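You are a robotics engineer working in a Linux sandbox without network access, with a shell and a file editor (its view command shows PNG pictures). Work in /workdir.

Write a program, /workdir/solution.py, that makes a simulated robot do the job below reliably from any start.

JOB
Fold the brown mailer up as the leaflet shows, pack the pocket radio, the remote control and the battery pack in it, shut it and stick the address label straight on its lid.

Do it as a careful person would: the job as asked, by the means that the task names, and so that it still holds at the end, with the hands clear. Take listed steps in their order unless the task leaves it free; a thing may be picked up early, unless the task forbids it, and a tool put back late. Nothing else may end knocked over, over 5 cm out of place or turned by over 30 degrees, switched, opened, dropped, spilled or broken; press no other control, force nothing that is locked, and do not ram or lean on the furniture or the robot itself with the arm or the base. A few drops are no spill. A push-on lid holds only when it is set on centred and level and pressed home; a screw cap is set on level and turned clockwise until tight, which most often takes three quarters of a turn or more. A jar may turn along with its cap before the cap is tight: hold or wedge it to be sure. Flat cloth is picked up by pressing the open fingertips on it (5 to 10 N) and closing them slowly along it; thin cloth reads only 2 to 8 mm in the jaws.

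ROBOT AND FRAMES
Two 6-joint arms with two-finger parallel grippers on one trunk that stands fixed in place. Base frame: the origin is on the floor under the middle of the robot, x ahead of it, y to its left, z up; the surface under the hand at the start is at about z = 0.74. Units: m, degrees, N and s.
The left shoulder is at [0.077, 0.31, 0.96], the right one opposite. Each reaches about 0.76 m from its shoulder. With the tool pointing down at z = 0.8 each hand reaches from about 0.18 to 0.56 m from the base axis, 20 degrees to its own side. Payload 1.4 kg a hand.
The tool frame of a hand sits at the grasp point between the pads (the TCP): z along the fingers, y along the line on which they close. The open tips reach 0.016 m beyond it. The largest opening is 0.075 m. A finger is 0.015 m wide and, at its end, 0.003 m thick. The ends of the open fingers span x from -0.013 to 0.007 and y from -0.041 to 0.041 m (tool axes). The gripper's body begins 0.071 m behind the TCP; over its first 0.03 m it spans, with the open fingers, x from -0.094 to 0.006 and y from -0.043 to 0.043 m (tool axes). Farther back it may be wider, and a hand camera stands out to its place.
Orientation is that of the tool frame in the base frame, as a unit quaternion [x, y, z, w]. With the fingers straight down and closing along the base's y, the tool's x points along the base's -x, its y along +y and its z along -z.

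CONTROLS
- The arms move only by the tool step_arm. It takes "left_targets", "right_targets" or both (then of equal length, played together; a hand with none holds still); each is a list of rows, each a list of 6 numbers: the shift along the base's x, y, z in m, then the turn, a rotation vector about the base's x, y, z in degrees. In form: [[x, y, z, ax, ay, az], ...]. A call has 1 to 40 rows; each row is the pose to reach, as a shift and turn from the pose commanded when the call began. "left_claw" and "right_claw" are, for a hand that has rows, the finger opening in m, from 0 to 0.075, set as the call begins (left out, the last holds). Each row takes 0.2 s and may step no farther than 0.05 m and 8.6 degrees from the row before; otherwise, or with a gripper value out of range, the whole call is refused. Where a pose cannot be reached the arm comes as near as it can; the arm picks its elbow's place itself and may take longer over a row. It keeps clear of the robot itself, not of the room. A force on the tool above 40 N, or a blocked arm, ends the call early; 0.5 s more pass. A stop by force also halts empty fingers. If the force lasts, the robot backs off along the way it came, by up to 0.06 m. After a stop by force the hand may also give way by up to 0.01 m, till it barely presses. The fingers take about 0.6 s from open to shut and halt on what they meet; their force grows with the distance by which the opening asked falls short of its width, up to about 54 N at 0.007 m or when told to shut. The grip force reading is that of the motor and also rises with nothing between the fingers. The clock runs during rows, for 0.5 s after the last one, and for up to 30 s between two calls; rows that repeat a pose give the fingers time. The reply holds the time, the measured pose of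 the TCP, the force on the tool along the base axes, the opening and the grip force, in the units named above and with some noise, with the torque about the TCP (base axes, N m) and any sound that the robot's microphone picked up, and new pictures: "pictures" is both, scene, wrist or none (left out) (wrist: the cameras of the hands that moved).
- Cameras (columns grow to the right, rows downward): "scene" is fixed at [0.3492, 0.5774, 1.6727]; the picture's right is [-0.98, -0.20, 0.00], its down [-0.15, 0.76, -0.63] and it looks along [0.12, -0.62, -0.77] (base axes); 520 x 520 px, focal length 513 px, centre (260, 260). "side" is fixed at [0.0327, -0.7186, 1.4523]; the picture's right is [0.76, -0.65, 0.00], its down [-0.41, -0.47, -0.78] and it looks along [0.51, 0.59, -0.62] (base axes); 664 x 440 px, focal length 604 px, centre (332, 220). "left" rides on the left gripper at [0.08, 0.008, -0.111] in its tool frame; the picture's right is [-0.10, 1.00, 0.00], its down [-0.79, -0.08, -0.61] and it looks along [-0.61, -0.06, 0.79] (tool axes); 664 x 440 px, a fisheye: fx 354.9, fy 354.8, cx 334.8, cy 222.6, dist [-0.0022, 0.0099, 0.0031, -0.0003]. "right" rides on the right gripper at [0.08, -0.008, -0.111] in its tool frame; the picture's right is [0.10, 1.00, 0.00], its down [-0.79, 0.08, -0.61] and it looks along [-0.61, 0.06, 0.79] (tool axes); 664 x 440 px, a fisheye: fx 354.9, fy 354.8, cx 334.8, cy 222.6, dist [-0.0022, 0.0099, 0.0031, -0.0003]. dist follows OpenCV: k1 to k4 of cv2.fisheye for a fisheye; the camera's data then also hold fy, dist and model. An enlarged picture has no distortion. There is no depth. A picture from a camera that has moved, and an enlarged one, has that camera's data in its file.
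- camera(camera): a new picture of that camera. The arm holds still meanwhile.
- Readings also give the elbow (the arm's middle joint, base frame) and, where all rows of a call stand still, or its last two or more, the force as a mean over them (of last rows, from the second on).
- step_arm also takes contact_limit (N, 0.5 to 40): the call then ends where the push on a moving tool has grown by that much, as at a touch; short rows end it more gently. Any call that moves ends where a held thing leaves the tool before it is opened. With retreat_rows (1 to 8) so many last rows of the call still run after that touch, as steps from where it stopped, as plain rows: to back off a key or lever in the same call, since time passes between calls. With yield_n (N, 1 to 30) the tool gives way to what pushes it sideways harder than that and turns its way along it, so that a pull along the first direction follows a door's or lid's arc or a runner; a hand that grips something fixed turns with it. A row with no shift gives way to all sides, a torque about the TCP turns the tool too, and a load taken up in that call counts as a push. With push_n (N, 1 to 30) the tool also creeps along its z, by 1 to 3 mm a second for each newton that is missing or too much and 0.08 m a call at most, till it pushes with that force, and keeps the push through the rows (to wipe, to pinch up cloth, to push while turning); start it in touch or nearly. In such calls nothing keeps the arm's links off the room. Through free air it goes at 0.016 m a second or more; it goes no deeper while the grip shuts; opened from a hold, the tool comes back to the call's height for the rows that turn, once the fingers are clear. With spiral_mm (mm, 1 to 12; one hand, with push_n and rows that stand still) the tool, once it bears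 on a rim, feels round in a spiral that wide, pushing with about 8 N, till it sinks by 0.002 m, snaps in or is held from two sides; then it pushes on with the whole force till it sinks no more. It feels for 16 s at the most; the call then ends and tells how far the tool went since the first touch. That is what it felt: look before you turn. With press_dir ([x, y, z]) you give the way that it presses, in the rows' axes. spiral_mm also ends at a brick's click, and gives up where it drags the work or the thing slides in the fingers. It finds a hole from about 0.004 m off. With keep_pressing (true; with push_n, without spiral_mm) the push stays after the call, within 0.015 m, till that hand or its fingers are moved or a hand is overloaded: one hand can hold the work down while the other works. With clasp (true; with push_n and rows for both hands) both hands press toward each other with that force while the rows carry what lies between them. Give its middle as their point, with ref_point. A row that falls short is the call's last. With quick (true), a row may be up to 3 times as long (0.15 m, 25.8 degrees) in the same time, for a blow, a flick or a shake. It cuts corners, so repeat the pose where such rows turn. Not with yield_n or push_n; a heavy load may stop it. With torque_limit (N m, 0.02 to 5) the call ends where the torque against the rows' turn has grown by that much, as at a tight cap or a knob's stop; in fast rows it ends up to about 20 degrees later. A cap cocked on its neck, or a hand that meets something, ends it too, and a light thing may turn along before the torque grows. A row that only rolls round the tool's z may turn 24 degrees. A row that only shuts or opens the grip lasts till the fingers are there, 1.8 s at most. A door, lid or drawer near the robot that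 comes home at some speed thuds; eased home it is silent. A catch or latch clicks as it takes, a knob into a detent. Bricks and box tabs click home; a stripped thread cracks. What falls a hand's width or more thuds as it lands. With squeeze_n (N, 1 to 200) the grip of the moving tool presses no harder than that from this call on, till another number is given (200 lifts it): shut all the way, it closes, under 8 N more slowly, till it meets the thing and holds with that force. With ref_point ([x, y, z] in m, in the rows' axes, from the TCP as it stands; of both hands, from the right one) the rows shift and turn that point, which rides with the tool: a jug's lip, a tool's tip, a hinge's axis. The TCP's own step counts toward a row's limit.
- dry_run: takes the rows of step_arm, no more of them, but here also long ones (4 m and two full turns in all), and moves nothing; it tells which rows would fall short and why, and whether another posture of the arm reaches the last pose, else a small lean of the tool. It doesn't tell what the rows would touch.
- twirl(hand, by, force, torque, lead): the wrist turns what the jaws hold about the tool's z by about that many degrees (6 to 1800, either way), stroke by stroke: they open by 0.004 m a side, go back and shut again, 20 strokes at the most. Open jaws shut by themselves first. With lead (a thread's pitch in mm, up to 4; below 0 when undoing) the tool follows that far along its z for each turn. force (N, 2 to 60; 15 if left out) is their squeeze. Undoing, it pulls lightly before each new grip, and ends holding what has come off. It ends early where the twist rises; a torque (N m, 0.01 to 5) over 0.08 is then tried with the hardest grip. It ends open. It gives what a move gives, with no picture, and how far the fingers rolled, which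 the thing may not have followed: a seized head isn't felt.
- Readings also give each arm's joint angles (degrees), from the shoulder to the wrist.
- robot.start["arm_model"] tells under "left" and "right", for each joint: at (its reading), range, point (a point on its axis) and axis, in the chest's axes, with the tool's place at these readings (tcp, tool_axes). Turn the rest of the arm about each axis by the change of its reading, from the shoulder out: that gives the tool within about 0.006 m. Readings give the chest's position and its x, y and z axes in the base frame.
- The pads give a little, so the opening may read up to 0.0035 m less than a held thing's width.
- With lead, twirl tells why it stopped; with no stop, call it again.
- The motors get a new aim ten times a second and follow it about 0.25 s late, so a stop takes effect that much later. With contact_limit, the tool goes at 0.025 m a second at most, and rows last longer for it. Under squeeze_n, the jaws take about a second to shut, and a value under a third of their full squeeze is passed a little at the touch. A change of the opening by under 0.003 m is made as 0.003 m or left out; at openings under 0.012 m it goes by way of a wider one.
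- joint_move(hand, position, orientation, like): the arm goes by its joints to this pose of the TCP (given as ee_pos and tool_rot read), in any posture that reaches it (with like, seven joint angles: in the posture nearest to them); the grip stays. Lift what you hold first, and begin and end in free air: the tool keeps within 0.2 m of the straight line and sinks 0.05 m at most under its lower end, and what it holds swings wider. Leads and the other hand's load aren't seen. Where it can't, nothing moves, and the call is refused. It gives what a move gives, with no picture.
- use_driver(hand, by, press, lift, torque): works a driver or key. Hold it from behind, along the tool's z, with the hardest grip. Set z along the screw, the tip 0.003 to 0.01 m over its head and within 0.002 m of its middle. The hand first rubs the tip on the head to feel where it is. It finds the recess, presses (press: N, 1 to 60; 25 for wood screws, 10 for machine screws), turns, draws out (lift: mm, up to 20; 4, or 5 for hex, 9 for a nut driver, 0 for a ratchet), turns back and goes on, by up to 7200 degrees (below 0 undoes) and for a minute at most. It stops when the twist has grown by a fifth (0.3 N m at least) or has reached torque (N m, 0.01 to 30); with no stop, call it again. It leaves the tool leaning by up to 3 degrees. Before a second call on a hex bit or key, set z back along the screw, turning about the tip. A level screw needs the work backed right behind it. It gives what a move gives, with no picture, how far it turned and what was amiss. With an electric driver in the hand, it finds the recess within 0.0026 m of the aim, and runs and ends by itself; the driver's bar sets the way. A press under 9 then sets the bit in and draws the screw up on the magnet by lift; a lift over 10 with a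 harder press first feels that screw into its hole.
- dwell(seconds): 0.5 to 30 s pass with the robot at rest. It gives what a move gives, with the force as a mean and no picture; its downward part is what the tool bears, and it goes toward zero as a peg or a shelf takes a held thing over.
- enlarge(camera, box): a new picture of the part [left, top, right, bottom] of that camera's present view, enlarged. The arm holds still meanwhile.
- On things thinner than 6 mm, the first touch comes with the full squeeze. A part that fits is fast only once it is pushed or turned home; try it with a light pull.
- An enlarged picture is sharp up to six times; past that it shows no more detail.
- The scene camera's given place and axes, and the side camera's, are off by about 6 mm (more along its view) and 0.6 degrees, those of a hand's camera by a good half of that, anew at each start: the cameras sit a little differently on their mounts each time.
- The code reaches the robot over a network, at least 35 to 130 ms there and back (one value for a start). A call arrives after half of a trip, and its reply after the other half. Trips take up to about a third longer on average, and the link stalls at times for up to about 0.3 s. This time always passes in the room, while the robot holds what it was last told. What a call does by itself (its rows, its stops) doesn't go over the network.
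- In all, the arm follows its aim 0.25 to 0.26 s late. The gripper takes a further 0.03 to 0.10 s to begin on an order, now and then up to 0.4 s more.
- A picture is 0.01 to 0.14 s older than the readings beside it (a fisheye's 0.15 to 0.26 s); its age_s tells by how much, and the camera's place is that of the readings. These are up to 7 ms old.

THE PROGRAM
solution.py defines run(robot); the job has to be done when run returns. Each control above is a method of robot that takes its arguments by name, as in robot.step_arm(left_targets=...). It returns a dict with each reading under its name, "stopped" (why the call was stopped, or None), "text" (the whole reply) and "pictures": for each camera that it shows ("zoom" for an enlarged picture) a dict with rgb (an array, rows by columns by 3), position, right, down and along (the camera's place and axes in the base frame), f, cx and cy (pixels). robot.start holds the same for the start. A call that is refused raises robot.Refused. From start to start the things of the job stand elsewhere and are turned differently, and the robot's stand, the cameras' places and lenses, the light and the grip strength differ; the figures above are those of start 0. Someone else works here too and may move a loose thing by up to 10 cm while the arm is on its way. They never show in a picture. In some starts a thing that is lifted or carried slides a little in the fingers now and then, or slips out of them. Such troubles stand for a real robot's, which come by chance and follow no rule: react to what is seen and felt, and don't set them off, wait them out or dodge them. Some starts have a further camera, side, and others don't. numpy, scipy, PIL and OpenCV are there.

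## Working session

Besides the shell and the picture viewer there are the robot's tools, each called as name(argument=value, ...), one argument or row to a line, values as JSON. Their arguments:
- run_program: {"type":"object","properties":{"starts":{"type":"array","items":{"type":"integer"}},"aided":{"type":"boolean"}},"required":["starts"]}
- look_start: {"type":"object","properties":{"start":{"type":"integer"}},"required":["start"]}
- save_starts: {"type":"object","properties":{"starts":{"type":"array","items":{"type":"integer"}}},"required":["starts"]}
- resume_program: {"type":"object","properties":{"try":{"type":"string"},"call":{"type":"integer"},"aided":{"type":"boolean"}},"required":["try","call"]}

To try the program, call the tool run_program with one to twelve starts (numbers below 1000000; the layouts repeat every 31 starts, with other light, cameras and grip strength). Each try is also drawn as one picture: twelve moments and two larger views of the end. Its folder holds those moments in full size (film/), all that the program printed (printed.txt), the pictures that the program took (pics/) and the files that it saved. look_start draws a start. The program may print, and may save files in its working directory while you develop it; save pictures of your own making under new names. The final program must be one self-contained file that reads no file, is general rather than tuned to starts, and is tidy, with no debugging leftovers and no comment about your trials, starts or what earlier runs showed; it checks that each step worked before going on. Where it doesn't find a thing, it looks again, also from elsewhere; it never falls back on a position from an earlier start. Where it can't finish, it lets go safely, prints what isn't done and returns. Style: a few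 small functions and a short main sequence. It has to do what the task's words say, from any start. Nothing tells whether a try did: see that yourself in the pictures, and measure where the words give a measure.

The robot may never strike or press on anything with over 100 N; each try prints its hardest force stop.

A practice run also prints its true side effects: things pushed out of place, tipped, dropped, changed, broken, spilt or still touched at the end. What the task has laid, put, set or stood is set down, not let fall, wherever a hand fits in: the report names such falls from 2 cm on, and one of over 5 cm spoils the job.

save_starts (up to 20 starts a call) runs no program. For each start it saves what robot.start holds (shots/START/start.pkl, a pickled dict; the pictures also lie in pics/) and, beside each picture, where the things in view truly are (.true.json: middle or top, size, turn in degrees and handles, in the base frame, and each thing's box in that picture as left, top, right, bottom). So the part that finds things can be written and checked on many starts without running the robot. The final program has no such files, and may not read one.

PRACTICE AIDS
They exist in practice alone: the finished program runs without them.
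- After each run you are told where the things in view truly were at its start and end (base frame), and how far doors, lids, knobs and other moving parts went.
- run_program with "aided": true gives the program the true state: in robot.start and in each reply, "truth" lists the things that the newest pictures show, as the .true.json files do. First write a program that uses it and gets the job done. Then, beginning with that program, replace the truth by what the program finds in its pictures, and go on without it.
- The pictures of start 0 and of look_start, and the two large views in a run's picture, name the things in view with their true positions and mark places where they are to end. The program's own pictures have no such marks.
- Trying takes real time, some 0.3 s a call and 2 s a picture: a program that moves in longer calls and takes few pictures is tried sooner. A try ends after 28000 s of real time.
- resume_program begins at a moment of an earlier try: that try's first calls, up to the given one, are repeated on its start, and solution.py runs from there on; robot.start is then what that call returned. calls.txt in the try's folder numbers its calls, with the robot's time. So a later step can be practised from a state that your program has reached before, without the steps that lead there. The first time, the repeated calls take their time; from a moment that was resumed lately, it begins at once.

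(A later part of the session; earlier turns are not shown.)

```bash
cd /workdir && cat exp/s3.py && for e in 26 27 28 29 30 31 32; do echo "#### e$e"; cat exp/e$e.py; done
```

```text
def T(b,name,cams=('side','scene')):
    for c in cams:
        for t in b.r.camera(camera=c).get('truth',[]):
            if t['name']==name: return t
def pack(b,xy,yaw,width,goal,pitch,zrel=0):
    h='left'; y=np.array([cd(yaw),sd(yaw),0]); R=frame((0,0,-1),y)@rv([0,pitch,0]); Z=np.zeros(6); p=np.array([*xy,.74]); up=np.array([0,0,1e-3]); low=2.5+6*abs(sd(pitch))
    b.go(left=[(p+up*130,R,Z),(p+up*30,R,Z)],left_claw=min(75,width+24)/1e3); b.go(left=[(p+up*low,R,Z)],step=.008)
    r=b.go(left=[(p+up*low,R,Z)],left_claw=0,squeeze_n=30,hold=4); print('grip',r['left_opening'],np.round((b.pose(h)[0]-p)*1e3,1))
    Q=frame((0,0,-1),(0,1,0))@rv([0,pitch,0]); x=goal[0]; P=lambda x,z,_:b.W((x,goal[1],z),z=Q[:,2],y=Q[:,1])
    r=b.go(left=[(p+up*115,R,Z),P(x,115,0),P(x,low+zrel+12,0)]); r=b.go(left=[P(x,low+zrel+3,0)],step=.005); print('place',r['left_opening'],np.round(tip(b,h),1),np.round(r['left_ft_force']))
    b.go(left=[P(x,low+zrel+3,0)],left_claw=(width+8)/1e3,hold=2); b.go(left=[P(x,120,0)],step=.02,pictures='wrist')

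def lid_back(b,h,X=-45,to=-58,s=90):
    def P(t,off=0,F=0):
        d=np.array([0,-sd(t),cd(t)]); n=np.array([0,cd(t),sd(t)])
        return b.W(np.array([X,54,69.5])+d*s-n*(off+5),z=tilt(52,65),y=(-1,.4,0),F=n*F)
    b.go(**{h:[P(5,40)],h+'_claw':0}); b.go(**{h:[P(t,F=1.5) for t in np.linspace(5,to,10)]},step=.012,hold=8); print('back',np.round(tip(b,h)),angles(b,h))
    b.go(**{h:[P(t) for t in np.linspace(to,0,6)]}); allang(b,'rest')
def lidpt(t,X,s,m): return np.array([X,54,69.5])+s*np.array([0,-sd(t),cd(t)])+m*np.array([0,-cd(t),-sd(t)])
def wings(b,t0,t1=50,lean=52,top=102):
    def P(sg,t,ph,d,s,F=0,G=0,out=0):
        o=1.4+out; X=87.3+d*cd(ph)+(o+2)*sd(ph); m=d*sd(ph)-(o+6)*cd(ph); mm=lidpt(t,0,0,1)-lidpt(t,0,0,0)
        return b.W(lidpt(t,sg*X,s,m),z=tilt(lean,90+sg*78),y=(-1,0,0),F=F*(mm*cd(ph)-np.array([sg,0,0])*sd(ph))+G*mm)
    both=lambda f,**k:b.go(left=f(-1),right=f(1),**k)
    show=lambda tag:(print(tag,np.round(tip(b,'left')),np.round(tip(b,'right')),end=' '),allang(b))
    both(lambda sg:[P(sg,t0,0,110,90,out=-40),P(sg,t0,0,90,62,out=14),P(sg,t0,0,52,62,out=12)],left_claw=0,right_claw=0); show('behind')
    for A in ((0,10,20,30,45),(60,75,90,top)):
        both(lambda sg:[P(sg,t0,a,np.interp(a,[0,60,100],[52,34,28]),np.interp(a,[0,100],[62,70]),F=a/40) for a in A],step=.008,hold=1); show(A[-1])
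    for A in np.array_split(np.linspace(t0,t1,10),2):
        both(lambda sg:[P(sg,t,top,28,70,F=3,G=.6) for t in A],step=.008,hold=2); show(A[-1])
    both(lambda sg:[P(sg,t1,top,28,70,out=25),P(sg,t1,90,28,110,out=90)],step=.015); show('rest')
def wings(b,t0,t1=42,top=96,p=34,s=68,d=42,cx=.415):
    def P(sg,t,ph,out=0,k=0):
        dl=np.array([0,-sd(t),cd(t)]); m=np.array([0,-cd(t),-sd(t)]); w=np.array([sg,0,0])*cd(ph)+m*sd(ph)
        z=-(dl*cd(p)+w*sd(p)); x=w*cd(p)-dl*sd(p)
        return b.W(np.array([sg*87.3,54,69.5])+s*dl+d*w-z*out,z=z,y=np.cross(z,x),F=(0,0,-1.5*k),T=k*(-sg*dl*.2*np.radians(.47*ph)+np.array([.18*np.radians(.47*t),0,0])))
    both=lambda f,**k:b.go(left=f(-1),right=f(1),**k)
    show=lambda tag:(print(tag,np.round(tip(b,'left')),np.round(tip(b,'right')),b.last['left_opening'],b.last['right_opening'],end=' '),allang(b))
    both(lambda sg:[P(sg,t0,0,70)],left_claw=.04,right_claw=.04); both(lambda sg:[P(sg,t0,0)],step=.015)
    both(lambda sg:[P(sg,t0,0)],left_claw=0,right_claw=0,squeeze_n=200,hold=3); show('pinch')
    b.c[:2]=cx,0
    both(lambda sg:[P(sg,t0,a,k=1) for a in np.linspace(0,top,9)],hold=1); show('fold')
    for A in np.array_split(np.linspace(t0,t1,10),2):
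        both(lambda sg:[P(sg,t,top,k=1) for t in A],step=.008,hold=2); show(A[-1])
    both(lambda sg:[P(sg,t1,92)],left_claw=.02,right_claw=.02,hold=2); both(lambda sg:[P(sg,t1,92,30)],step=.012); show('rest')
    b.go(left=[b.W((-190,-80,150),z=tilt(45,50),y=(-1,0,0))],right=[b.W((190,-80,150),z=tilt(45,130),y=(-1,0,0))]); show('off')
def back_off(b,h,out,w=.02):
    p,Q,F=b.aim[h]; b.go(**{h:[(p,Q,F*0)],h+'_claw':w},hold=2); sg=1 if h=='right' else -1; u=b.M@[0,-sd(out),cd(out)]; b.go(**{h:[(p+u*.028,Q,F*0),(p+u*.03+b.M@[sg*.07,.02,0],Q,F*0)]},step=.015)
def flap(b,h,t0=42,X=10,d=47):
    o='left' if h=='right' else 'right'; sg=1 if h=='right' else -1; W=b.W
    def H(sg,pitch,roll=0): R=rv([roll,0,0])@frame((0,0,-1),(0,-sg,0))@rv([0,pitch,0]); return dict(z=R[:,2],y=R[:,1])
    def P(t,ph,off=0,k=0):
        a=t+ph; u=np.array([0,-sd(a),cd(a)]); n=np.array([0,cd(a),sd(a)]); N=.35*np.radians(.47*ph+2)/(d/1e3)
        Ml=.36*np.radians(.45*t); Tt=(N*(d+105*cd(ph))/1e3-Ml)/(.105*max(.3,sd(ph))); Tt=np.clip(Tt,-N,N)
        return W(lidpt(t,sg*X,105,0)+u*d+n*(3.5+off),F=k*(-n*N-u*Tt),**H(sg,-35,8))
    show=lambda tag:(print(tag,np.round(tip(b,h)),np.round(tip(b,o)),end=' '),allang(b))
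    back_off(b,h,30); b.go(**{h:[W((sg*165,-10,160),z=tilt(45,90+sg*45),y=(-1,0,0)),W((sg*120,-20,215),**H(sg,-35,8)),P(t0,0,25)],h+'_claw':0}); b.go(**{h:[P(t0,0,-2,1)]},step=.008); show('on')
    back_off(b,o,30); b.go(**{o:[W((-sg*170,0,140),z=tilt(45,90-sg*45),y=(-1,0,0)),W((-sg*150,70,110),**H(-sg,-35)),W((sg*(X+5),78,90),**H(-sg,-25))],o+'_claw':0})
    b.go(**{o:[W((sg*(X+5),78,54),**H(-sg,-25)),W((sg*(X+5),60,54),**H(-sg,-25))]},step=.01); show('stop')
    p,Q,F=b.aim[o]
    for seg in (((52,12),(62,25),(63,40)),((60,55),(55,70),(50,85)),((48,100),(47,114)),((56,114),(68,112))):
        way=[P(t,ph,0,1) for t,ph in seg]
        b.go(**{h:way,o:[(p,Q,np.r_[-b.M[:,1]*(way[-1][2][:3]@b.M[:,1]),0,0,0])]},step=.005,hold=1); show(seg[-1])
    b.go(**{h:[P(68,112,25)],o:[(p,Q,F*0)]},step=.008); show('rest')

def pack(b,xy,yaw,width,goal,pitch,zrel=0,roll=0,proll=20):
    h='left'; y=np.array([cd(yaw),sd(yaw),0]); R0=frame((0,0,-1),y); R=rv(R0[:,0]*-roll)@R0@rv([0,pitch,0]); Z=np.zeros(6); p=np.array([*xy,.74]); up=np.array([0,0,1e-3]); low=2+6*abs(sd(pitch))+(width/2+10)*sd(roll)
    b.go(left=[(p+up*130,R,Z),(p+up*30,R,Z)],left_claw=min(75,width+20)/1e3); b.go(left=[(p+up*low,R,Z)],step=.008)
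    r=b.go(left=[(p+up*low,R,Z)],left_claw=0,squeeze_n=30,hold=4); print('grip',r['left_opening'],np.round((b.pose(h)[0]-p)*1e3,1),R[:,2].round(2))
    Q=rv([proll,0,0])@frame((0,0,-1),(0,1,0))@rv([0,pitch,0]); P=lambda z:b.W((*goal,z),z=Q[:,2],y=Q[:,1]); z=zrel+5+6*abs(sd(pitch))+(width/2+4)*sd(proll)
    q,C,_=P(125); r=b.go(left=[(p+up*115,R,Z),(q+b.M@[-.08,-.025,0],C,Z),P(125),P(z+12)]); r=b.go(left=[P(z)],step=.005); print('place',r['left_opening'],np.round(tip(b,h),1),np.round(r['left_ft_force']))
    b.go(left=[P(z)],left_claw=(width+8)/1e3,hold=2); b.go(left=[P(125),(q+b.M@[-.08,-.025,0],C,Z)],step=.02); allang(b)
def wings(b,t0,t1=49,t2=29,top=96,p=28,s=71,d=44,cx=.425):
    def P(sg,t,ph,out=0,k=0,up=0,X=0):
        dl=np.array([0,-sd(t),cd(t)]); m=np.array([0,-cd(t),-sd(t)]); w=np.array([sg,0,0])*cd(ph)+m*sd(ph)
        z=-(dl*cd(p)+w*sd(p)); x=w*cd(p)-dl*sd(p)
        return b.W(np.array([sg*(87.3+X),54,69.5])+(s+up)*dl+d*w-z*out,z=z,y=np.cross(z,x),F=(0,0,-1.5*k),T=k*(-sg*dl*.2*np.radians(.47*ph)+np.array([.18*np.radians(.47*t),0,0])))
    both=lambda f,**k:b.go(left=f(-1),right=f(1),**k)
    show=lambda tag:(print(tag,np.round(tip(b,'left')),np.round(tip(b,'right')),b.last['left_opening'],b.last['right_opening'],end=' '),allang(b))
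    both(lambda sg:[P(sg,t0,0,70)],left_claw=.04,right_claw=.04); both(lambda sg:[P(sg,t0,0)],step=.015)
    both(lambda sg:[P(sg,t0,0)],left_claw=0,right_claw=0,squeeze_n=200,hold=3); show('pinch')
    b.c[:2]=cx,0
    both(lambda sg:[P(sg,t0,a,k=1) for a in np.linspace(0,top,9)],hold=1); show('fold')
    both(lambda sg:[P(sg,t,top,k=1) for t in np.linspace(t0,t1,10)],step=.008,hold=12); show(t1)
    both(lambda sg:[P(sg,t,90) for t in np.linspace(t1,t2,5)],step=.008)
    both(lambda sg:[P(sg,t2,88)],left_claw=.024,right_claw=.024,hold=2); both(lambda sg:[P(sg,t2,88,40),P(sg,t2,88,40,X=70)],step=.015); show('rest')

def pack(b,xy,yaw,width,goal,pitch,zrel=0,roll=0,proll=4,turn=0):
    h='left'; y=np.array([cd(yaw),sd(yaw),0]); R0=frame((0,0,-1),y); R=rv(R0[:,0]*-roll)@R0@rv([0,pitch,0]); Z=np.zeros(6); p=np.array([*xy,.74]); up=np.array([0,0,1e-3]); low=2+6*abs(sd(pitch))+(width/2+10)*sd(roll)
    b.go(left=[(p+up*130,R,Z),(p+up*30,R,Z)],left_claw=min(75,width+20)/1e3); b.go(left=[(p+up*low,R,Z)],step=.008)
    r=b.go(left=[(p+up*low,R,Z)],left_claw=0,squeeze_n=30,hold=4); print('grip',r['left_opening'],np.round((b.pose(h)[0]-p)*1e3,1),R[:,2].round(2))
    Q=rv([proll,0,0])@frame((0,0,-1),(0,1,0))@rv([0,pitch,0]); z0=zrel+5+6*abs(sd(pitch))+(width/2+4)*sd(proll)
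    P=lambda z,dx=0,dy=0:b.W((goal[0]+dx,goal[1]-(z-z0)*sd(proll)+dy,z),z=Q[:,2],y=Q[:,1])
    r=b.go(left=[(p+up*115,R,Z),P(115,-190,-40),P(115,-30,-30),P(105),P(z0+12)],left_claw=(width-8)/1e3); r=b.go(left=[P(z0)],step=.005,left_claw=(width-8)/1e3); print('place',r['left_opening'],np.round(tip(b,h),1),np.round(r['left_ft_force']))
    b.go(left=[P(z0)],left_claw=(width+8)/1e3,hold=2); b.go(left=[P(105),P(115,-30,-30),P(115,-190,-40)],step=.025); allang(b)
def wings(b,t0,t1=49,t2=29,top=96,p=28,s=71,d=44,cx=.425):
    def P(sg,t,ph,out=0,k=0,up=0,X=0):
        dl=np.array([0,-sd(t),cd(t)]); m=np.array([0,-cd(t),-sd(t)]); w=np.array([sg,0,0])*cd(ph)+m*sd(ph)
        z=-(dl*cd(p)+w*sd(p)); x=w*cd(p)-dl*sd(p)
        return b.W(np.array([sg*(87.3+X),54,69.5])+(s+up)*dl+d*w-z*out,z=z,y=np.cross(z,x),F=(0,0,-1.5*k),T=k*(-sg*dl*.2*np.radians(.47*ph)+np.array([.18*np.radians(.47*t),0,0])))
    both=lambda f,**k:b.go(left=f(-1),right=f(1),**k)
    show=lambda tag:(print(tag,np.round(tip(b,'left')),np.round(tip(b,'right')),b.last['left_opening'],b.last['right_opening'],end=' '),allang(b))
    b.c=b.c+b.M[:,1]*-s*sd(t0)/1e3; b.ang=dict(TRAY,lid=0)
    both(lambda sg:[P(sg,0,0,60,X=40),P(sg,0,0,60)],left_claw=.04,right_claw=.04); both(lambda sg:[P(sg,0,0)],step=.015)
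    both(lambda sg:[P(sg,0,0)],left_claw=0,right_claw=0,squeeze_n=200,hold=3); show('pinch'); del b.ang
    b.c[:2]=cx,0; b.M=rv([0,0,-90])
    both(lambda sg:[P(sg,3,a,k=1) for a in np.linspace(0,top,9)],hold=1); show('fold')
    both(lambda sg:[P(sg,t,top,k=1) for t in np.linspace(3,t1,10)],step=.008,hold=12); show(t1)
    both(lambda sg:[P(sg,t,90) for t in np.linspace(t1,t2,5)],step=.008); b.ang=dict(TRAY,lid=t2,wingL=88,wingR=88)
    both(lambda sg:[P(sg,t2,88)],left_claw=.024,right_claw=.024,hold=2); both(lambda sg:[P(sg,t2,88,40),P(sg,t2,88,40,X=70)],step=.015); show('rest')
def flap(b,h,t0=28,X=10,d=47):
    o='left' if h=='right' else 'right'; sg=1 if h=='right' else -1; W=b.W; D=np.zeros(3)
    def H(sg,pitch,roll=0): R=rv([roll,0,0])@frame((0,0,-1),(0,-sg,0))@rv([0,pitch,0]); return dict(z=R[:,2],y=R[:,1])
    def P(t,ph,off=0,k=0,rest=24):
        a=t+ph; u=np.array([0,-sd(a),cd(a)]); n=np.array([0,cd(a),sd(a)]); N=.35*np.radians(.47*ph+2)/(d/1e3)
        Ml=.36*np.radians(min(t-rest,.47*t+2)); Tt=(N*(d+105*cd(ph))/1e3-Ml)/(.105*max(.3,sd(ph))); Tt=np.clip(Tt,-N,N)
        return W(lidpt(t,sg*X,105,0)+u*d+n*(4+off)+D,F=k*(-n*N-u*Tt),**H(sg,-35,8))
    def show(tag): print(tag,np.round(tip(b,h)),np.round(D),np.round(tip(b,o)),end=' '); allang(b)
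    b.ang=dict(TRAY,lid=t0,wingL=88,wingR=88)
    b.go(**{h:[W((sg*200,-30,190),z=tilt(45,90+sg*65),y=(-.7,-sg*.7,0)),W((sg*130,0,240),**H(sg,-35,8)),P(t0,0,25)],h+'_claw':0,o:[W((-sg*200,-20,170),z=tilt(45,90-sg*65),y=(-.7,sg*.7,0)),W((-sg*200,50,140),**H(-sg,-35))],o+'_claw':0}); del b.ang
    b.go(**{h:[P(t,ph,0,1) for t,ph in ((t0,0),(38,5),(50,10),(60,16),(70,20),(80,23),(85,24))]},step=.008,hold=10); show('down'); b.ang=dict(TRAY,lid=80,flap=20,wingL=88,wingR=88)
    b.go(**{o:[W((-sg*60,80,110),**H(-sg,-35)),W((sg*(X+5),75,85),**H(-sg,-35,-6))]})
    b.go(**{o:[W((sg*(X+5),72,52),**H(-sg,-35,-6)),W((sg*(X+5),59,52),**H(-sg,-35,-6))]},step=.01); show('stop')
    p,Q,F=b.aim[o]
    for seg in (((80,30),(76,40)),((70,55),(62,70)),((55,85),(50,98)),((48,106),(47,114)),((54,114),(61,112))):
        way=[P(t,ph,0,1,44) for t,ph in seg]; b.ang=dict(TRAY,lid=seg[-1][0],flap=seg[-1][1],wingL=88,wingR=88)
        b.go(**{h:way,o:[(p,Q,np.r_[-b.M[:,1]*(way[-1][2][:3]@b.M[:,1]),0,0,0])]},step=.005,hold=1)
        D+=.7*(b.M.T@(way[-1][0]-b.pose(h)[0])*1e3-D); show(seg[-1])
    b.go(**{h:[P(61,112,22)],o:[(p,Q,F*0)]},step=.008,hold=5); show('rest')
def flap(b,h,t0=28,X=8,d=47):
    o='left' if h=='right' else 'right'; sg=1 if h=='right' else -1; W=b.W; D=np.zeros(3)
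    def H(sg,pitch,roll=0): R=rv([roll,0,0])@frame((0,0,-1),(0,-sg,0))@rv([0,pitch,0]); return dict(z=R[:,2],y=R[:,1])
    def P(t,ph,off=0,k=0,rest=44):
        a=t+ph; u=np.array([0,-sd(a),cd(a)]); n=np.array([0,cd(a),sd(a)]); N=.35*np.radians(.47*ph+2)/(d/1e3)
        Ml=.36*np.radians(min(t-rest,.47*t+2)); Tt=(N*(d+105*cd(ph))/1e3-Ml)/(.105*max(.3,sd(ph))); Tt=np.clip(Tt,-N,N)
        return W(lidpt(t,sg*X,105,0)+u*d+n*(4+off)+D,F=k*(-n*N-u*Tt),**H(sg,-35,8))
    def L(t,off=0,F=0): return W(lidpt(t,sg*X,88,-4-off),F=(0,0,-F),**H(sg,-35,np.interp(t,[28,60],[0,8])))
    def show(tag): print(tag,np.round(tip(b,h)),np.round(D),np.round(tip(b,o)),end=' '); allang(b)
    b.ang=dict(TRAY,lid=t0,wingL=88,wingR=88)
    b.go(**{h:[W((sg*200,-30,190),z=tilt(45,90+sg*65),y=(-.7,-sg*.7,0)),W((sg*130,40,200),**H(sg,-35,0)),L(t0,22)],h+'_claw':0,o:[W((-sg*200,-20,170),z=tilt(45,90-sg*65),y=(-.7,sg*.7,0)),W((-sg*200,50,140),**H(-sg,-35))],o+'_claw':0}); del b.ang
    b.go(**{h:[L(t,0,max(0,t-28)/20) for t in (28,38,50,60,70,80,87)]},step=.008,hold=10); show('down'); b.ang=dict(TRAY,lid=47,wingL=88,wingR=88)
    b.go(**{h:[L(t) for t in (75,60,45)]+[L(45,15),P(47,0,15)]},step=.012); show('up'); b.locate()
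    b.go(**{o:[W((-sg*60,85,110),**H(-sg,-35)),W((sg*(X-8),78,85),**H(-sg,-38,-9))]})
    b.go(**{o:[W((sg*(X-8),72,50),**H(-sg,-38,-9)),W((sg*(X-8),58,50),**H(-sg,-38,-9))]},step=.01); show('stop')
    p,Q,F=b.aim[o]
    for seg in (((50,0),(62,8),(72,16)),((77,28),(76,40)),((70,55),(62,70)),((57,85),(52,98)),((50,106),(50,114)),((55,114),(61,112))):
        way=[P(t,ph,0,1,44) for t,ph in seg]; b.ang=dict(TRAY,lid=seg[-1][0],flap=seg[-1][1],wingL=88,wingR=88)
        b.go(**{h:way,o:[(p,Q,np.r_[-b.M[:,1]*(way[-1][2][:3]@b.M[:,1]),0,0,0])]},step=.005,hold=1); show(seg[-1])
    b.go(**{h:[P(61,112,22)],o:[(p,Q,F*0)]},step=.008,hold=5); show('rest')
def flap2(b,h,X=8,d=50,roll=14):
    o='left' if h=='right' else 'right'; sg=1 if h=='right' else -1; W=b.W
    def H(sg,pitch,roll=0): R=rv([roll,0,0])@frame((0,0,-1),(0,-sg,0))@rv([0,pitch,0]); return dict(z=R[:,2],y=R[:,1])
    def P(t,ph,off=0,k=0):
        a=t+ph; u=np.array([0,-sd(a),cd(a)]); n=np.array([0,cd(a),sd(a)]); N=.4*np.radians(.47*ph+4)/(d/1e3)
        return W(lidpt(t,sg*X,105,0)+u*d+n*(4+off),F=k*(-n*N-u*N*.3),**H(sg,-35,roll))
    def show(tag): print(tag,np.round(tip(b,h)),np.round(b.M.T@b.last[h+'_ft_force']),np.round(tip(b,o)),end=' '); allang(b)
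    p,Q,F=b.aim[o]
    for seg in (((57,0),(70,2),(80,4),(88,8)),((88,20),(88,32)),((87,45),(85,60)),((82,72),(78,81)),((72,88),(64,95)),((57,100),(52,108)),((50,114),),((55,114),(61,112))):
        way=[P(t,ph,0,1) for t,ph in seg]; b.ang=dict(TRAY,lid=seg[-1][0],flap=seg[-1][1],wingL=88,wingR=88)
        b.go(**{h:way,o:[(p,Q,np.r_[-b.M[:,1]*.7*(way[-1][2][:3]@b.M[:,1]),0,0,0])]},step=.005,hold=1); show((seg[-1],np.round(b.M.T@(way[-1][0]-b.c)*1e3)[1:].tolist()))
    b.go(**{h:[P(61,112,22)],o:[(p,Q,F*0)]},step=.008,hold=5); show('rest')
def ang(b,name,df):
    for c in ('side','scene'):
        for t in zoom(b,c,b.P(0,0,60),.2).get('truth',[]):
            if t['name']=='brown mailer '+name: return t['now']
    return df
def flap2(b,h,X=0,d=50):
    o='left' if h=='right' else 'right'; sg=1 if h=='right' else -1; W=b.W
    def H(pitch,roll=0): R=rv([roll,0,0])@frame((0,0,-1),(0,-sg,0))@rv([0,pitch,0]); return dict(z=R[:,2],y=R[:,1])
    def P(t,ph,off=0,k=0,d=d,rest=0,roll=14,fr=.3):
        a=t+ph; u=np.array([0,-sd(a),cd(a)]); n=np.array([0,cd(a),sd(a)]); N=.45*np.radians(np.clip(ph-rest,0,.47*ph+4))/(d/1e3)
        return W(lidpt(t,sg*X,105,0)+u*d+n*(3+off),F=k*(-n*N-u*N*fr),**H(-25,roll))
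    def show(tag): print(tag,np.round(tip(b,h)),np.round(b.M.T@b.last[h+'_ft_force']),np.round(tip(b,o)),end=' '); allang(b)
    p,Q,F=b.aim[o]
    def go(way,t,ph,**k):
        b.ang=dict(TRAY,lid=t,flap=ph,wingL=88,wingR=88)
        b.go(**{h:way,o:[(p,Q,np.r_[-b.M[:,1]*.7*(way[-1][2][:3]@b.M[:,1]),0,0,0])]},**dict(dict(step=.005,hold=1),**k)); show((t,ph,np.round(b.M.T@(way[-1][0]-b.c)*1e3)[1:].tolist()))
    go([P(t,ph,0,1) for t,ph in ((57,0),(70,2),(80,4),(88,8),(88,20),(88,32),(87,46))],87,46,step=.008,hold=8)
    go([P(88,22),P(70,22),P(60,20,12),W((sg*X,-122,150),**H(-25,5))],60,24,step=.012)
    t,ph=ang(b,'lid',62),ang(b,'tuck flap',24); E=lidpt(t,0,105,0)+62*np.array([0,-sd(t+ph),cd(t+ph)])
    def PE(Y,z,k=1,off=0):
        r=np.hypot(Y-54,z-69.5); ph_=np.degrees(np.arccos(np.clip((r*r-105**2-62**2)/(2*105*62),-1,1))); arm=105*62*max(.3,sd(ph_))/r
        Fm=.45*np.radians(np.clip(ph_-ph,0,.47*ph_+4))/(arm/1e3); roll=np.interp(Y,[-90,-38],[4,20])
        return W((sg*X,Y-3.5-off+11*sd(roll),z-11),F=k*Fm*unit([0,54-Y,69.5-z]),**H(-25,roll))
    go([PE(E[1],E[2]+25,0,12),PE(E[1],E[2],0,12),PE(E[1],E[2],0)],t,ph,step=.01)
    Z=lambda Y:np.interp(Y,[E[1],-62,-36],[E[2],86,85])
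    for Ys,t_,ph_ in (((E[1]+4,-88),62,60),((-80,-72),58,83),((-62,-52),52,103),((-44,-36),45,120)):
        go([PE(Y,Z(Y)) for Y in Ys],t_,ph_,hold=8 if ph_==120 else 1)
    go([PE(Y,Z(Y),k) for Y,k in ((-52,.6),(-72,.3),(-90,0),(-105,0))],55,60,step=.008)
    t,ph=ang(b,'lid',55),ang(b,'tuck flap',62); print(t,ph)
    G=lambda t_,ph_,off=0,k=1:P(t_,ph_,off,k,d=32,rest=ph,roll=22,fr=np.clip((32+105*cd(ph_))/(105*sd(ph_)),-.3,.6))
    go([W((sg*X,-105,140),**H(-25,15)),G(t,ph,10,0),G(t,ph,0,0)],t,ph,step=.01)
    for seg in (((t,70),(t-2,82)),((50,95),(48,105),(48,113)),((58,113),(67,110))): go([G(*x) for x in seg],*seg[-1])
    go([G(67,110,25,0)],67,105,step=.008,hold=5)
def tuck(b,h,t,ph0,X=0,d=38):
    o='left' if h=='right' else 'right'; sg=1 if h=='right' else -1; W=b.W; D=np.zeros(3)
    def H(pitch,roll=0): R=rv([roll,0,0])@frame((0,0,-1),(0,-sg,0))@rv([0,pitch,0]); return dict(z=R[:,2],y=R[:,1])
    def P(t,ph,off=0,k=1):
        a=t+ph; u=np.array([0,-sd(a),cd(a)]); n=np.array([0,cd(a),sd(a)]); N=.15*np.radians(max(0,ph-ph0))/(d/1e3)
        return W(lidpt(t,sg*X,105,0)+u*d+n*(3+off),F=-k*n*N,**H(-25,20))
    def show(tag): print(tag,np.round(tip(b,h)),np.round(tip(b,o)),end=' '); allang(b)
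    def go(way,t,ph,**k):
        b.ang=dict(TRAY,lid=t,flap=ph,wingL=88,wingR=88)
        b.go(**{h:way},**dict(dict(step=.005,hold=1),**k)); show((t,ph,np.round(b.M.T@(way[-1][0]-b.c)*1e3)[1:].tolist()))
    go([W((sg*X,-85,125),**H(-25,20)),P(t,ph0,10),P(t,ph0,0)],t,ph0,step=.01)
    for seg in (((48,95),(50,113)),((57,113),),((64,111),)): go([P(*x) for x in seg],*seg[-1])
    go([P(64,111,25,0)],64,105,step=.008,hold=5)
    L=lambda t,off=0,F=0:W(lidpt(t,sg*X,88,-4-off),F=(0,0,-F),**H(-25,8))
    p,Q,F=b.aim[o]; b.go(**{o:[(p+b.M@[0,.02,0],Q,F*0),(p+b.M@[-sg*.04,.03,.05],Q,F*0),(p+b.M@[-sg*.2,.0,.09],Q,F*0)]},step=.02)
    go([W((sg*X,-75,150),**H(-25,12)),L(62,15)],64,105,step=.02)
    go([L(70,0,1),L(80,0,2),L(90,0,3)],90,90,step=.006); go([L(90,0,10)],90,90,hold=10)
    go([L(90),L(90,50)],90,90,step=.01,hold=10)
def tuck(b,h,t,ph0,X=0,d=43,pitch=-25):
    o='left' if h=='right' else 'right'; sg=1 if h=='right' else -1; W=b.W
    def H(pitch,roll=0): R=rv([roll,0,0])@frame((0,0,-1),(0,-sg,0))@rv([0,pitch,0]); return dict(z=R[:,2],y=R[:,1])
    def P(t,ph,off=0,F=0):
        r=t+ph/2-90; u=np.array([0,sd(r),-cd(r)]); hh=90-ph/2
        return W(lidpt(t,sg*X,105,0)+u*(d*cd(hh)-1.4*sd(hh)-off-2),F=u*F,**H(pitch,r))
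    wd=lambda ph:(2*d*cd(ph/2)+2.8*sd(ph/2))/1e3
    def show(tag): print(tag,np.round(tip(b,h)),b.last[h+'_opening'],np.round(tip(b,o)),end=' '); allang(b)
    def go(way,t,ph,w=None,**k):
        b.ang=dict(TRAY,lid=t,flap=ph,wingL=88,wingR=88)
        if w is not None: k[h+'_claw']=w
        b.go(**{h:way},**dict(dict(step=.005,hold=1),**k)); show((t,ph,np.round(b.M.T@(way[-1][0]-b.c)*1e3)[1:].tolist()))
    p,Q,F=b.aim[o]; b.go(**{o:[(p+b.M@[0,.02,0],Q,F*0),(p+b.M@[-sg*.04,.03,.05],Q,F*0),(p+b.M@[-sg*.2,.0,.09],Q,F*0)]},step=.02)
    go([W((sg*X,-90,130),**H(pitch,10)),W((sg*X,-70,175),**H(pitch,5)),P(t,ph0,45)],t,ph0,step=.02)
    go([P(t,ph0,10)],t,ph0,.075,step=.012)
    go([P(t,ph0)],t,ph0,wd(ph0))
    for ph in (92,104,118): go([P(t+2,ph,0,.5)],t+2,ph,wd(ph),squeeze_n=200)
    go([P(55,118,0,1)],55,118); go([P(63,118,0,1)],63,118)
    go([P(63,118)],63,110,.07,hold=3); go([P(63,118,50)],63,110,step=.015)
    L=lambda t,off=0,F=0:W(lidpt(t,sg*X,88,-4-off),F=(0,0,-F),**H(-25,8))
    go([L(62,22)],64,105,0,step=.02,hold=3)
    go([L(70,0,1),L(80,0,2),L(90,0,3)],90,90,step=.006); go([L(90,0,10)],90,90,hold=10)
    go([L(90),L(90,50)],90,90,step=.01,hold=10)
#### e26
FROM='065'
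def run(robot):
    b=start14(robot); W=b.W; b.locate()
    grab_front(b,'right',X=50,th=86,to=83,r=30); unhold(b,'left',.09); G=holder(b,'right',50)
    b.go(left=[W((-220,40,140),z=tilt(40,10),y=(0,1,0)),W((-220,40,140),z=tilt(45,10),y=(-1,0,0))]); b.go(right=[G(83,0)])
    b.M=rv([0,0,-90]); b.c=np.array([.385,-.075,.74]); b.go(right=[G(83,0)],step=.01); b.go(right=[G(83,10)],hold=1); b.locate(); print(b.c,tip(b,'right')); G=holder(b,'right',tip(b,'right')[0])
    back_ear(b,'left',49,z=32)
    b.go(left=[W((-150,-20,140),z=tilt(35,20),y=(-1,0,0))])
    ear_push(b,'left',-1,83,-45,156)
    b.go(left=[W((-200,-20,130),z=tilt(35,20),y=(-1,0,0))]); b.locate(); G=holder(b,'right',tip(b,'right')[0])
    outer_up(b,'left',G); allang(b); b.locate()
    b.go(right=[holder(b,'right',tip(b,'right')[0])(86,0)]); letgo(b,'right'); b.go(right=[W((200,-20,150),z=tilt(30,180),y=(0,-1,0))],left=[W((-150,-40,190),z=tilt(30,0),y=(0,1,0))]); b.locate(); allang(b)
    grab_front(b,'left',X=40,th=86,to=83,r=30); G=holder(b,'left',-40); b.go(left=[G(83,0)])
    b.M=rv([0,0,-88]); b.c=np.array([.385,.02,.74]); b.go(left=[G(83,0)],step=.015); b.go(left=[G(83,10)],hold=1); b.locate(); print(b.c,tip(b,'left')); G=holder(b,'left',tip(b,'left')[0])
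    b.go(right=[W((220,40,140),z=tilt(45,170),y=(-1,0,0))])
    back_ear(b,'right',47,z=32,top=150)
    b.go(right=[W((150,-20,140),z=tilt(35,160),y=(-1,0,0))])
    ear_push(b,'right',-1,83,-45,150)
    b.go(right=[W((200,-20,130),z=tilt(35,160),y=(-1,0,0))]); b.locate(); G=holder(b,'left',tip(b,'left')[0])
    outer_up(b,'right',G); b.go(left=[G(87,10)]); allang(b); b.locate()
#### e27
FROM='066'
def run(robot):
    b=start14(robot); W=b.W; E=ear_holder(b,'right',a=24,hh=42)
    b.go(right=[E(45,out=130,X=104),E(45,out=50,X=104),E(45,X=104)],right_claw=.035); b.go(right=[E(45,X=100)],right_claw=0,squeeze_n=200,hold=3); print(b.last['right_opening'],tip(b,'right'))
    b.go(right=[E(t,(t-45)/2.5) for t in range(50,81,5)],hold=2); print(tip(b,'right')); allang(b)
    b.go(left=[holder(b,'left',tip(b,'left')[0])(95,5)],hold=8); b.go(left=[holder(b,'left',tip(b,'left')[0])(87,0)])
    letgo(b,'left',.11); b.go(left=[W((-200,-20,180),z=tilt(35,0),y=(0,1,0)),W((-225,-15,170),z=tilt(35,20),y=(-1,0,0))]); b.locate(); allang(b)
    P,show=roll(b,'left',dict(right=[E(94,18,X=96)])); allang(b)
    P,show=SP(b,'left',-40,22)
    b.go(left=[P(95,26,0)],left_claw=.016,hold=3); show('loose')
    b.go(left=[P(95,25,0)],left_claw=0,squeeze_n=3,hold=8); show('sq3')
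    for F in (10,20,28): b.go(left=[P(95,19,0,F=(0,-F))],hold=2); show(F); print(b.last['left_ft_force'])
    allang(b)
#### e28
FROM='067'
def run(robot):
    b=start14(robot); W=b.W; E=ear_holder(b,'right',a=24,hh=42)
    P,show=roll(b,'left',dict(right=[E(96,18,X=96)])); allang(b)
    P,show=SP(b,'left',-40,22)
    b.go(left=[P(95,26,0)],left_claw=.016,hold=3); show('loose')
    b.go(left=[P(95,25,0)],left_claw=0,squeeze_n=3,hold=8); show('sq3')
    for F in (10,20,28): b.go(left=[P(95,19,0,F=(0,-F))],hold=2); show(F); print(b.last['left_ft_force'])
    allang(b)
#### e29
FROM='069'
def run(robot):
    b=start14(robot); W=b.W; b.locate(); X=-tip(b,'left')[0]
    def go(tag,way,**k):
        r=b.go(left=way,**k); print(tag,round(r['left_ft_force'][2]),end=' '); show('')
    P,show=SP(b,'left',-45,25)
    go('loose',[P(X,28,0)],left_claw=.013,hold=3)
    go('sq',[P(95,26,0)],left_claw=0,squeeze_n=20,hold=4)
    go('sq3',[P(95,26,0)],left_claw=0,squeeze_n=3,hold=4)
    for F in (8,16,24,30): go(F,[P(95,19,0,F=(0,-F))],hold=4)
    for sq in (8,16): go(('sq',sq),[P(95,19,0,F=(0,-30))],left_claw=0,squeeze_n=sq,hold=4)
    go('sq3',[P(95,19,0,F=(0,-30))],left_claw=0,squeeze_n=3,hold=4)
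    for l in (-4,-8,4): go(('lean',l),[P(95-l*.9,19,l,F=(0,-30))],hold=4)
#### e30
FROM='070'
def run(robot):
    b=start14(robot); W=b.W
    letgo(b,'right',0,.025); p,Q,F=b.aim['right']; P,show=SP(b,'right',-42,15); b.go(right=[P(96,65,0),P(96,110,0,Y=0),W((150,-15,170),z=tilt(35,160),y=(-1,0,0))])
    P,show=SP(b,'left',-35,10)
    b.go(left=[P(96,30,0)],left_claw=.03,hold=4); show('free'); allang(b); b.locate(); P,show=SP(b,'left',-35,10)
    b.go(left=[P(95,35,0)],left_claw=0,squeeze_n=200,hold=3); b.go(left=[P(95,35,0,F=(0,-12))]); show('anchor')
    h='right'; P,show=SP(b,h)
    b.go(**{h:[P(235,165,35),P(250,100,45),P(240,55,50),P(195,50,50),P(180,85,50)],h+'_claw':0})
    b.go(**{h:[P(140,95,50,F=(-1.5,0)),P(102,105,50,F=(-2,0))]},step=.012); show('90')
    b.go(**{h:[P(102,105,50,70,F=(-2,0))],h+'_claw':.07},step=.012,hold=1); show('open',70)
    def A(be,F=2):
        x,z=92+45*cd(90+be),70+45*sd(90+be); l=np.interp(be,[50,90,120,150,180],[50,35,22,10,0]); x=min(x,89); w=min(70,(100-x)/cd(l)); return P(x,z+np.interp(be,[100,150,180],[0,6,8]),l,w,F=(-F*cd(be),-F*sd(be)-1))
    b.go(**{h:[P(80,104,50,70,F=(-2,0)),A(55)]},step=.012); show('in',70)
    b.go(**{h:[A(70),A(85),A(100)],h+'_claw':.06},step=.012); show('turn',60)
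    for B in ((110,120,130),(140,150,160),(170,180,180)):
        r=b.go(**{h:[A(x,0) for x in B],h+'_claw':0},squeeze_n=20,step=.006,hold=2); show(B[-1])
    for l,F in ((0,8),(-4,12),(-8,12),(-12,12),(-12,20)):
        b.go(**{h:[P(95-l*.6,30,l,F=(0,-F))]},hold=2); show((l,F))
    allang(b)
#### e31
FROM='072'
def run(robot):
    b=start14(robot); W=b.W; h='right'; P,show=SP(b,h)
    for sq in (35,200):
        b.go(right=[P(93,33,0)],right_claw=0,squeeze_n=sq,hold=4); show(sq)
    if b.last['right_opening']>.012:
        for l in (4,8): b.go(right=[P(95-l*.6,35,l)],hold=2); show(l)
    b.go(right=[P(95,30,0)],right_claw=0,squeeze_n=20,hold=2); show('20')
    for l,F in ((0,8),(-4,12),(-8,12),(-12,12),(-12,20)):
        b.go(**{h:[P(95-l*.6,30,l,F=(0,-F))]},hold=2); show((l,F))
    allang(b)
#### e32
FROM='073'
def run(robot):
    b=start14(robot); W=b.W; h='right'; P,show=SP(b,h)
    b.go(right=[P(95,32,-6)],right_claw=.03,hold=2); b.go(right=[P(94,30,3)],hold=3); show('free')
    b.go(right=[P(94,30,3)],right_claw=0,squeeze_n=200,hold=3); show('sq')
    for l,F in ((-2,12),(-6,15),(-10,15)):
        b.go(**{h:[P(95-l*.6,30,l,F=(0,-F))]},hold=2); show((l,F))
    b.go(right=[P(95,32,-2)],right_claw=.03,hold=3); show('free')
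    letgo(b,'left',.09); b.go(right=[P(95,120,0)]); allang(b); b.locate(); print(b.c,b.M[:2,0])
    b.go(right=[W((200,-30,200),z=tilt(30,170),y=(-1,0,0))],left=[W((-200,-30,200),z=tilt(20,10),y=(-1,0,0))])
    b.c0=b.c; b.M0=b.M
    R=frame((np.sin(.9),-.1,-np.cos(.9)),(0,1,0)); b.go(right=[(np.array([.33,-.43,.87]),R,np.zeros(6))]); b.r.camera(camera='right')
    R=frame((np.sin(.2),0,-np.cos(.2)),(0,1,0)); b.go(right=[(np.array([.46,-.43,.87]),R,np.zeros(6))]); b.r.camera(camera='right')
    zoom(b,'side',np.array([.44,-.43,.8]),.09); zoom(b,'scene',np.array([.44,-.43,.8]),.09)
```

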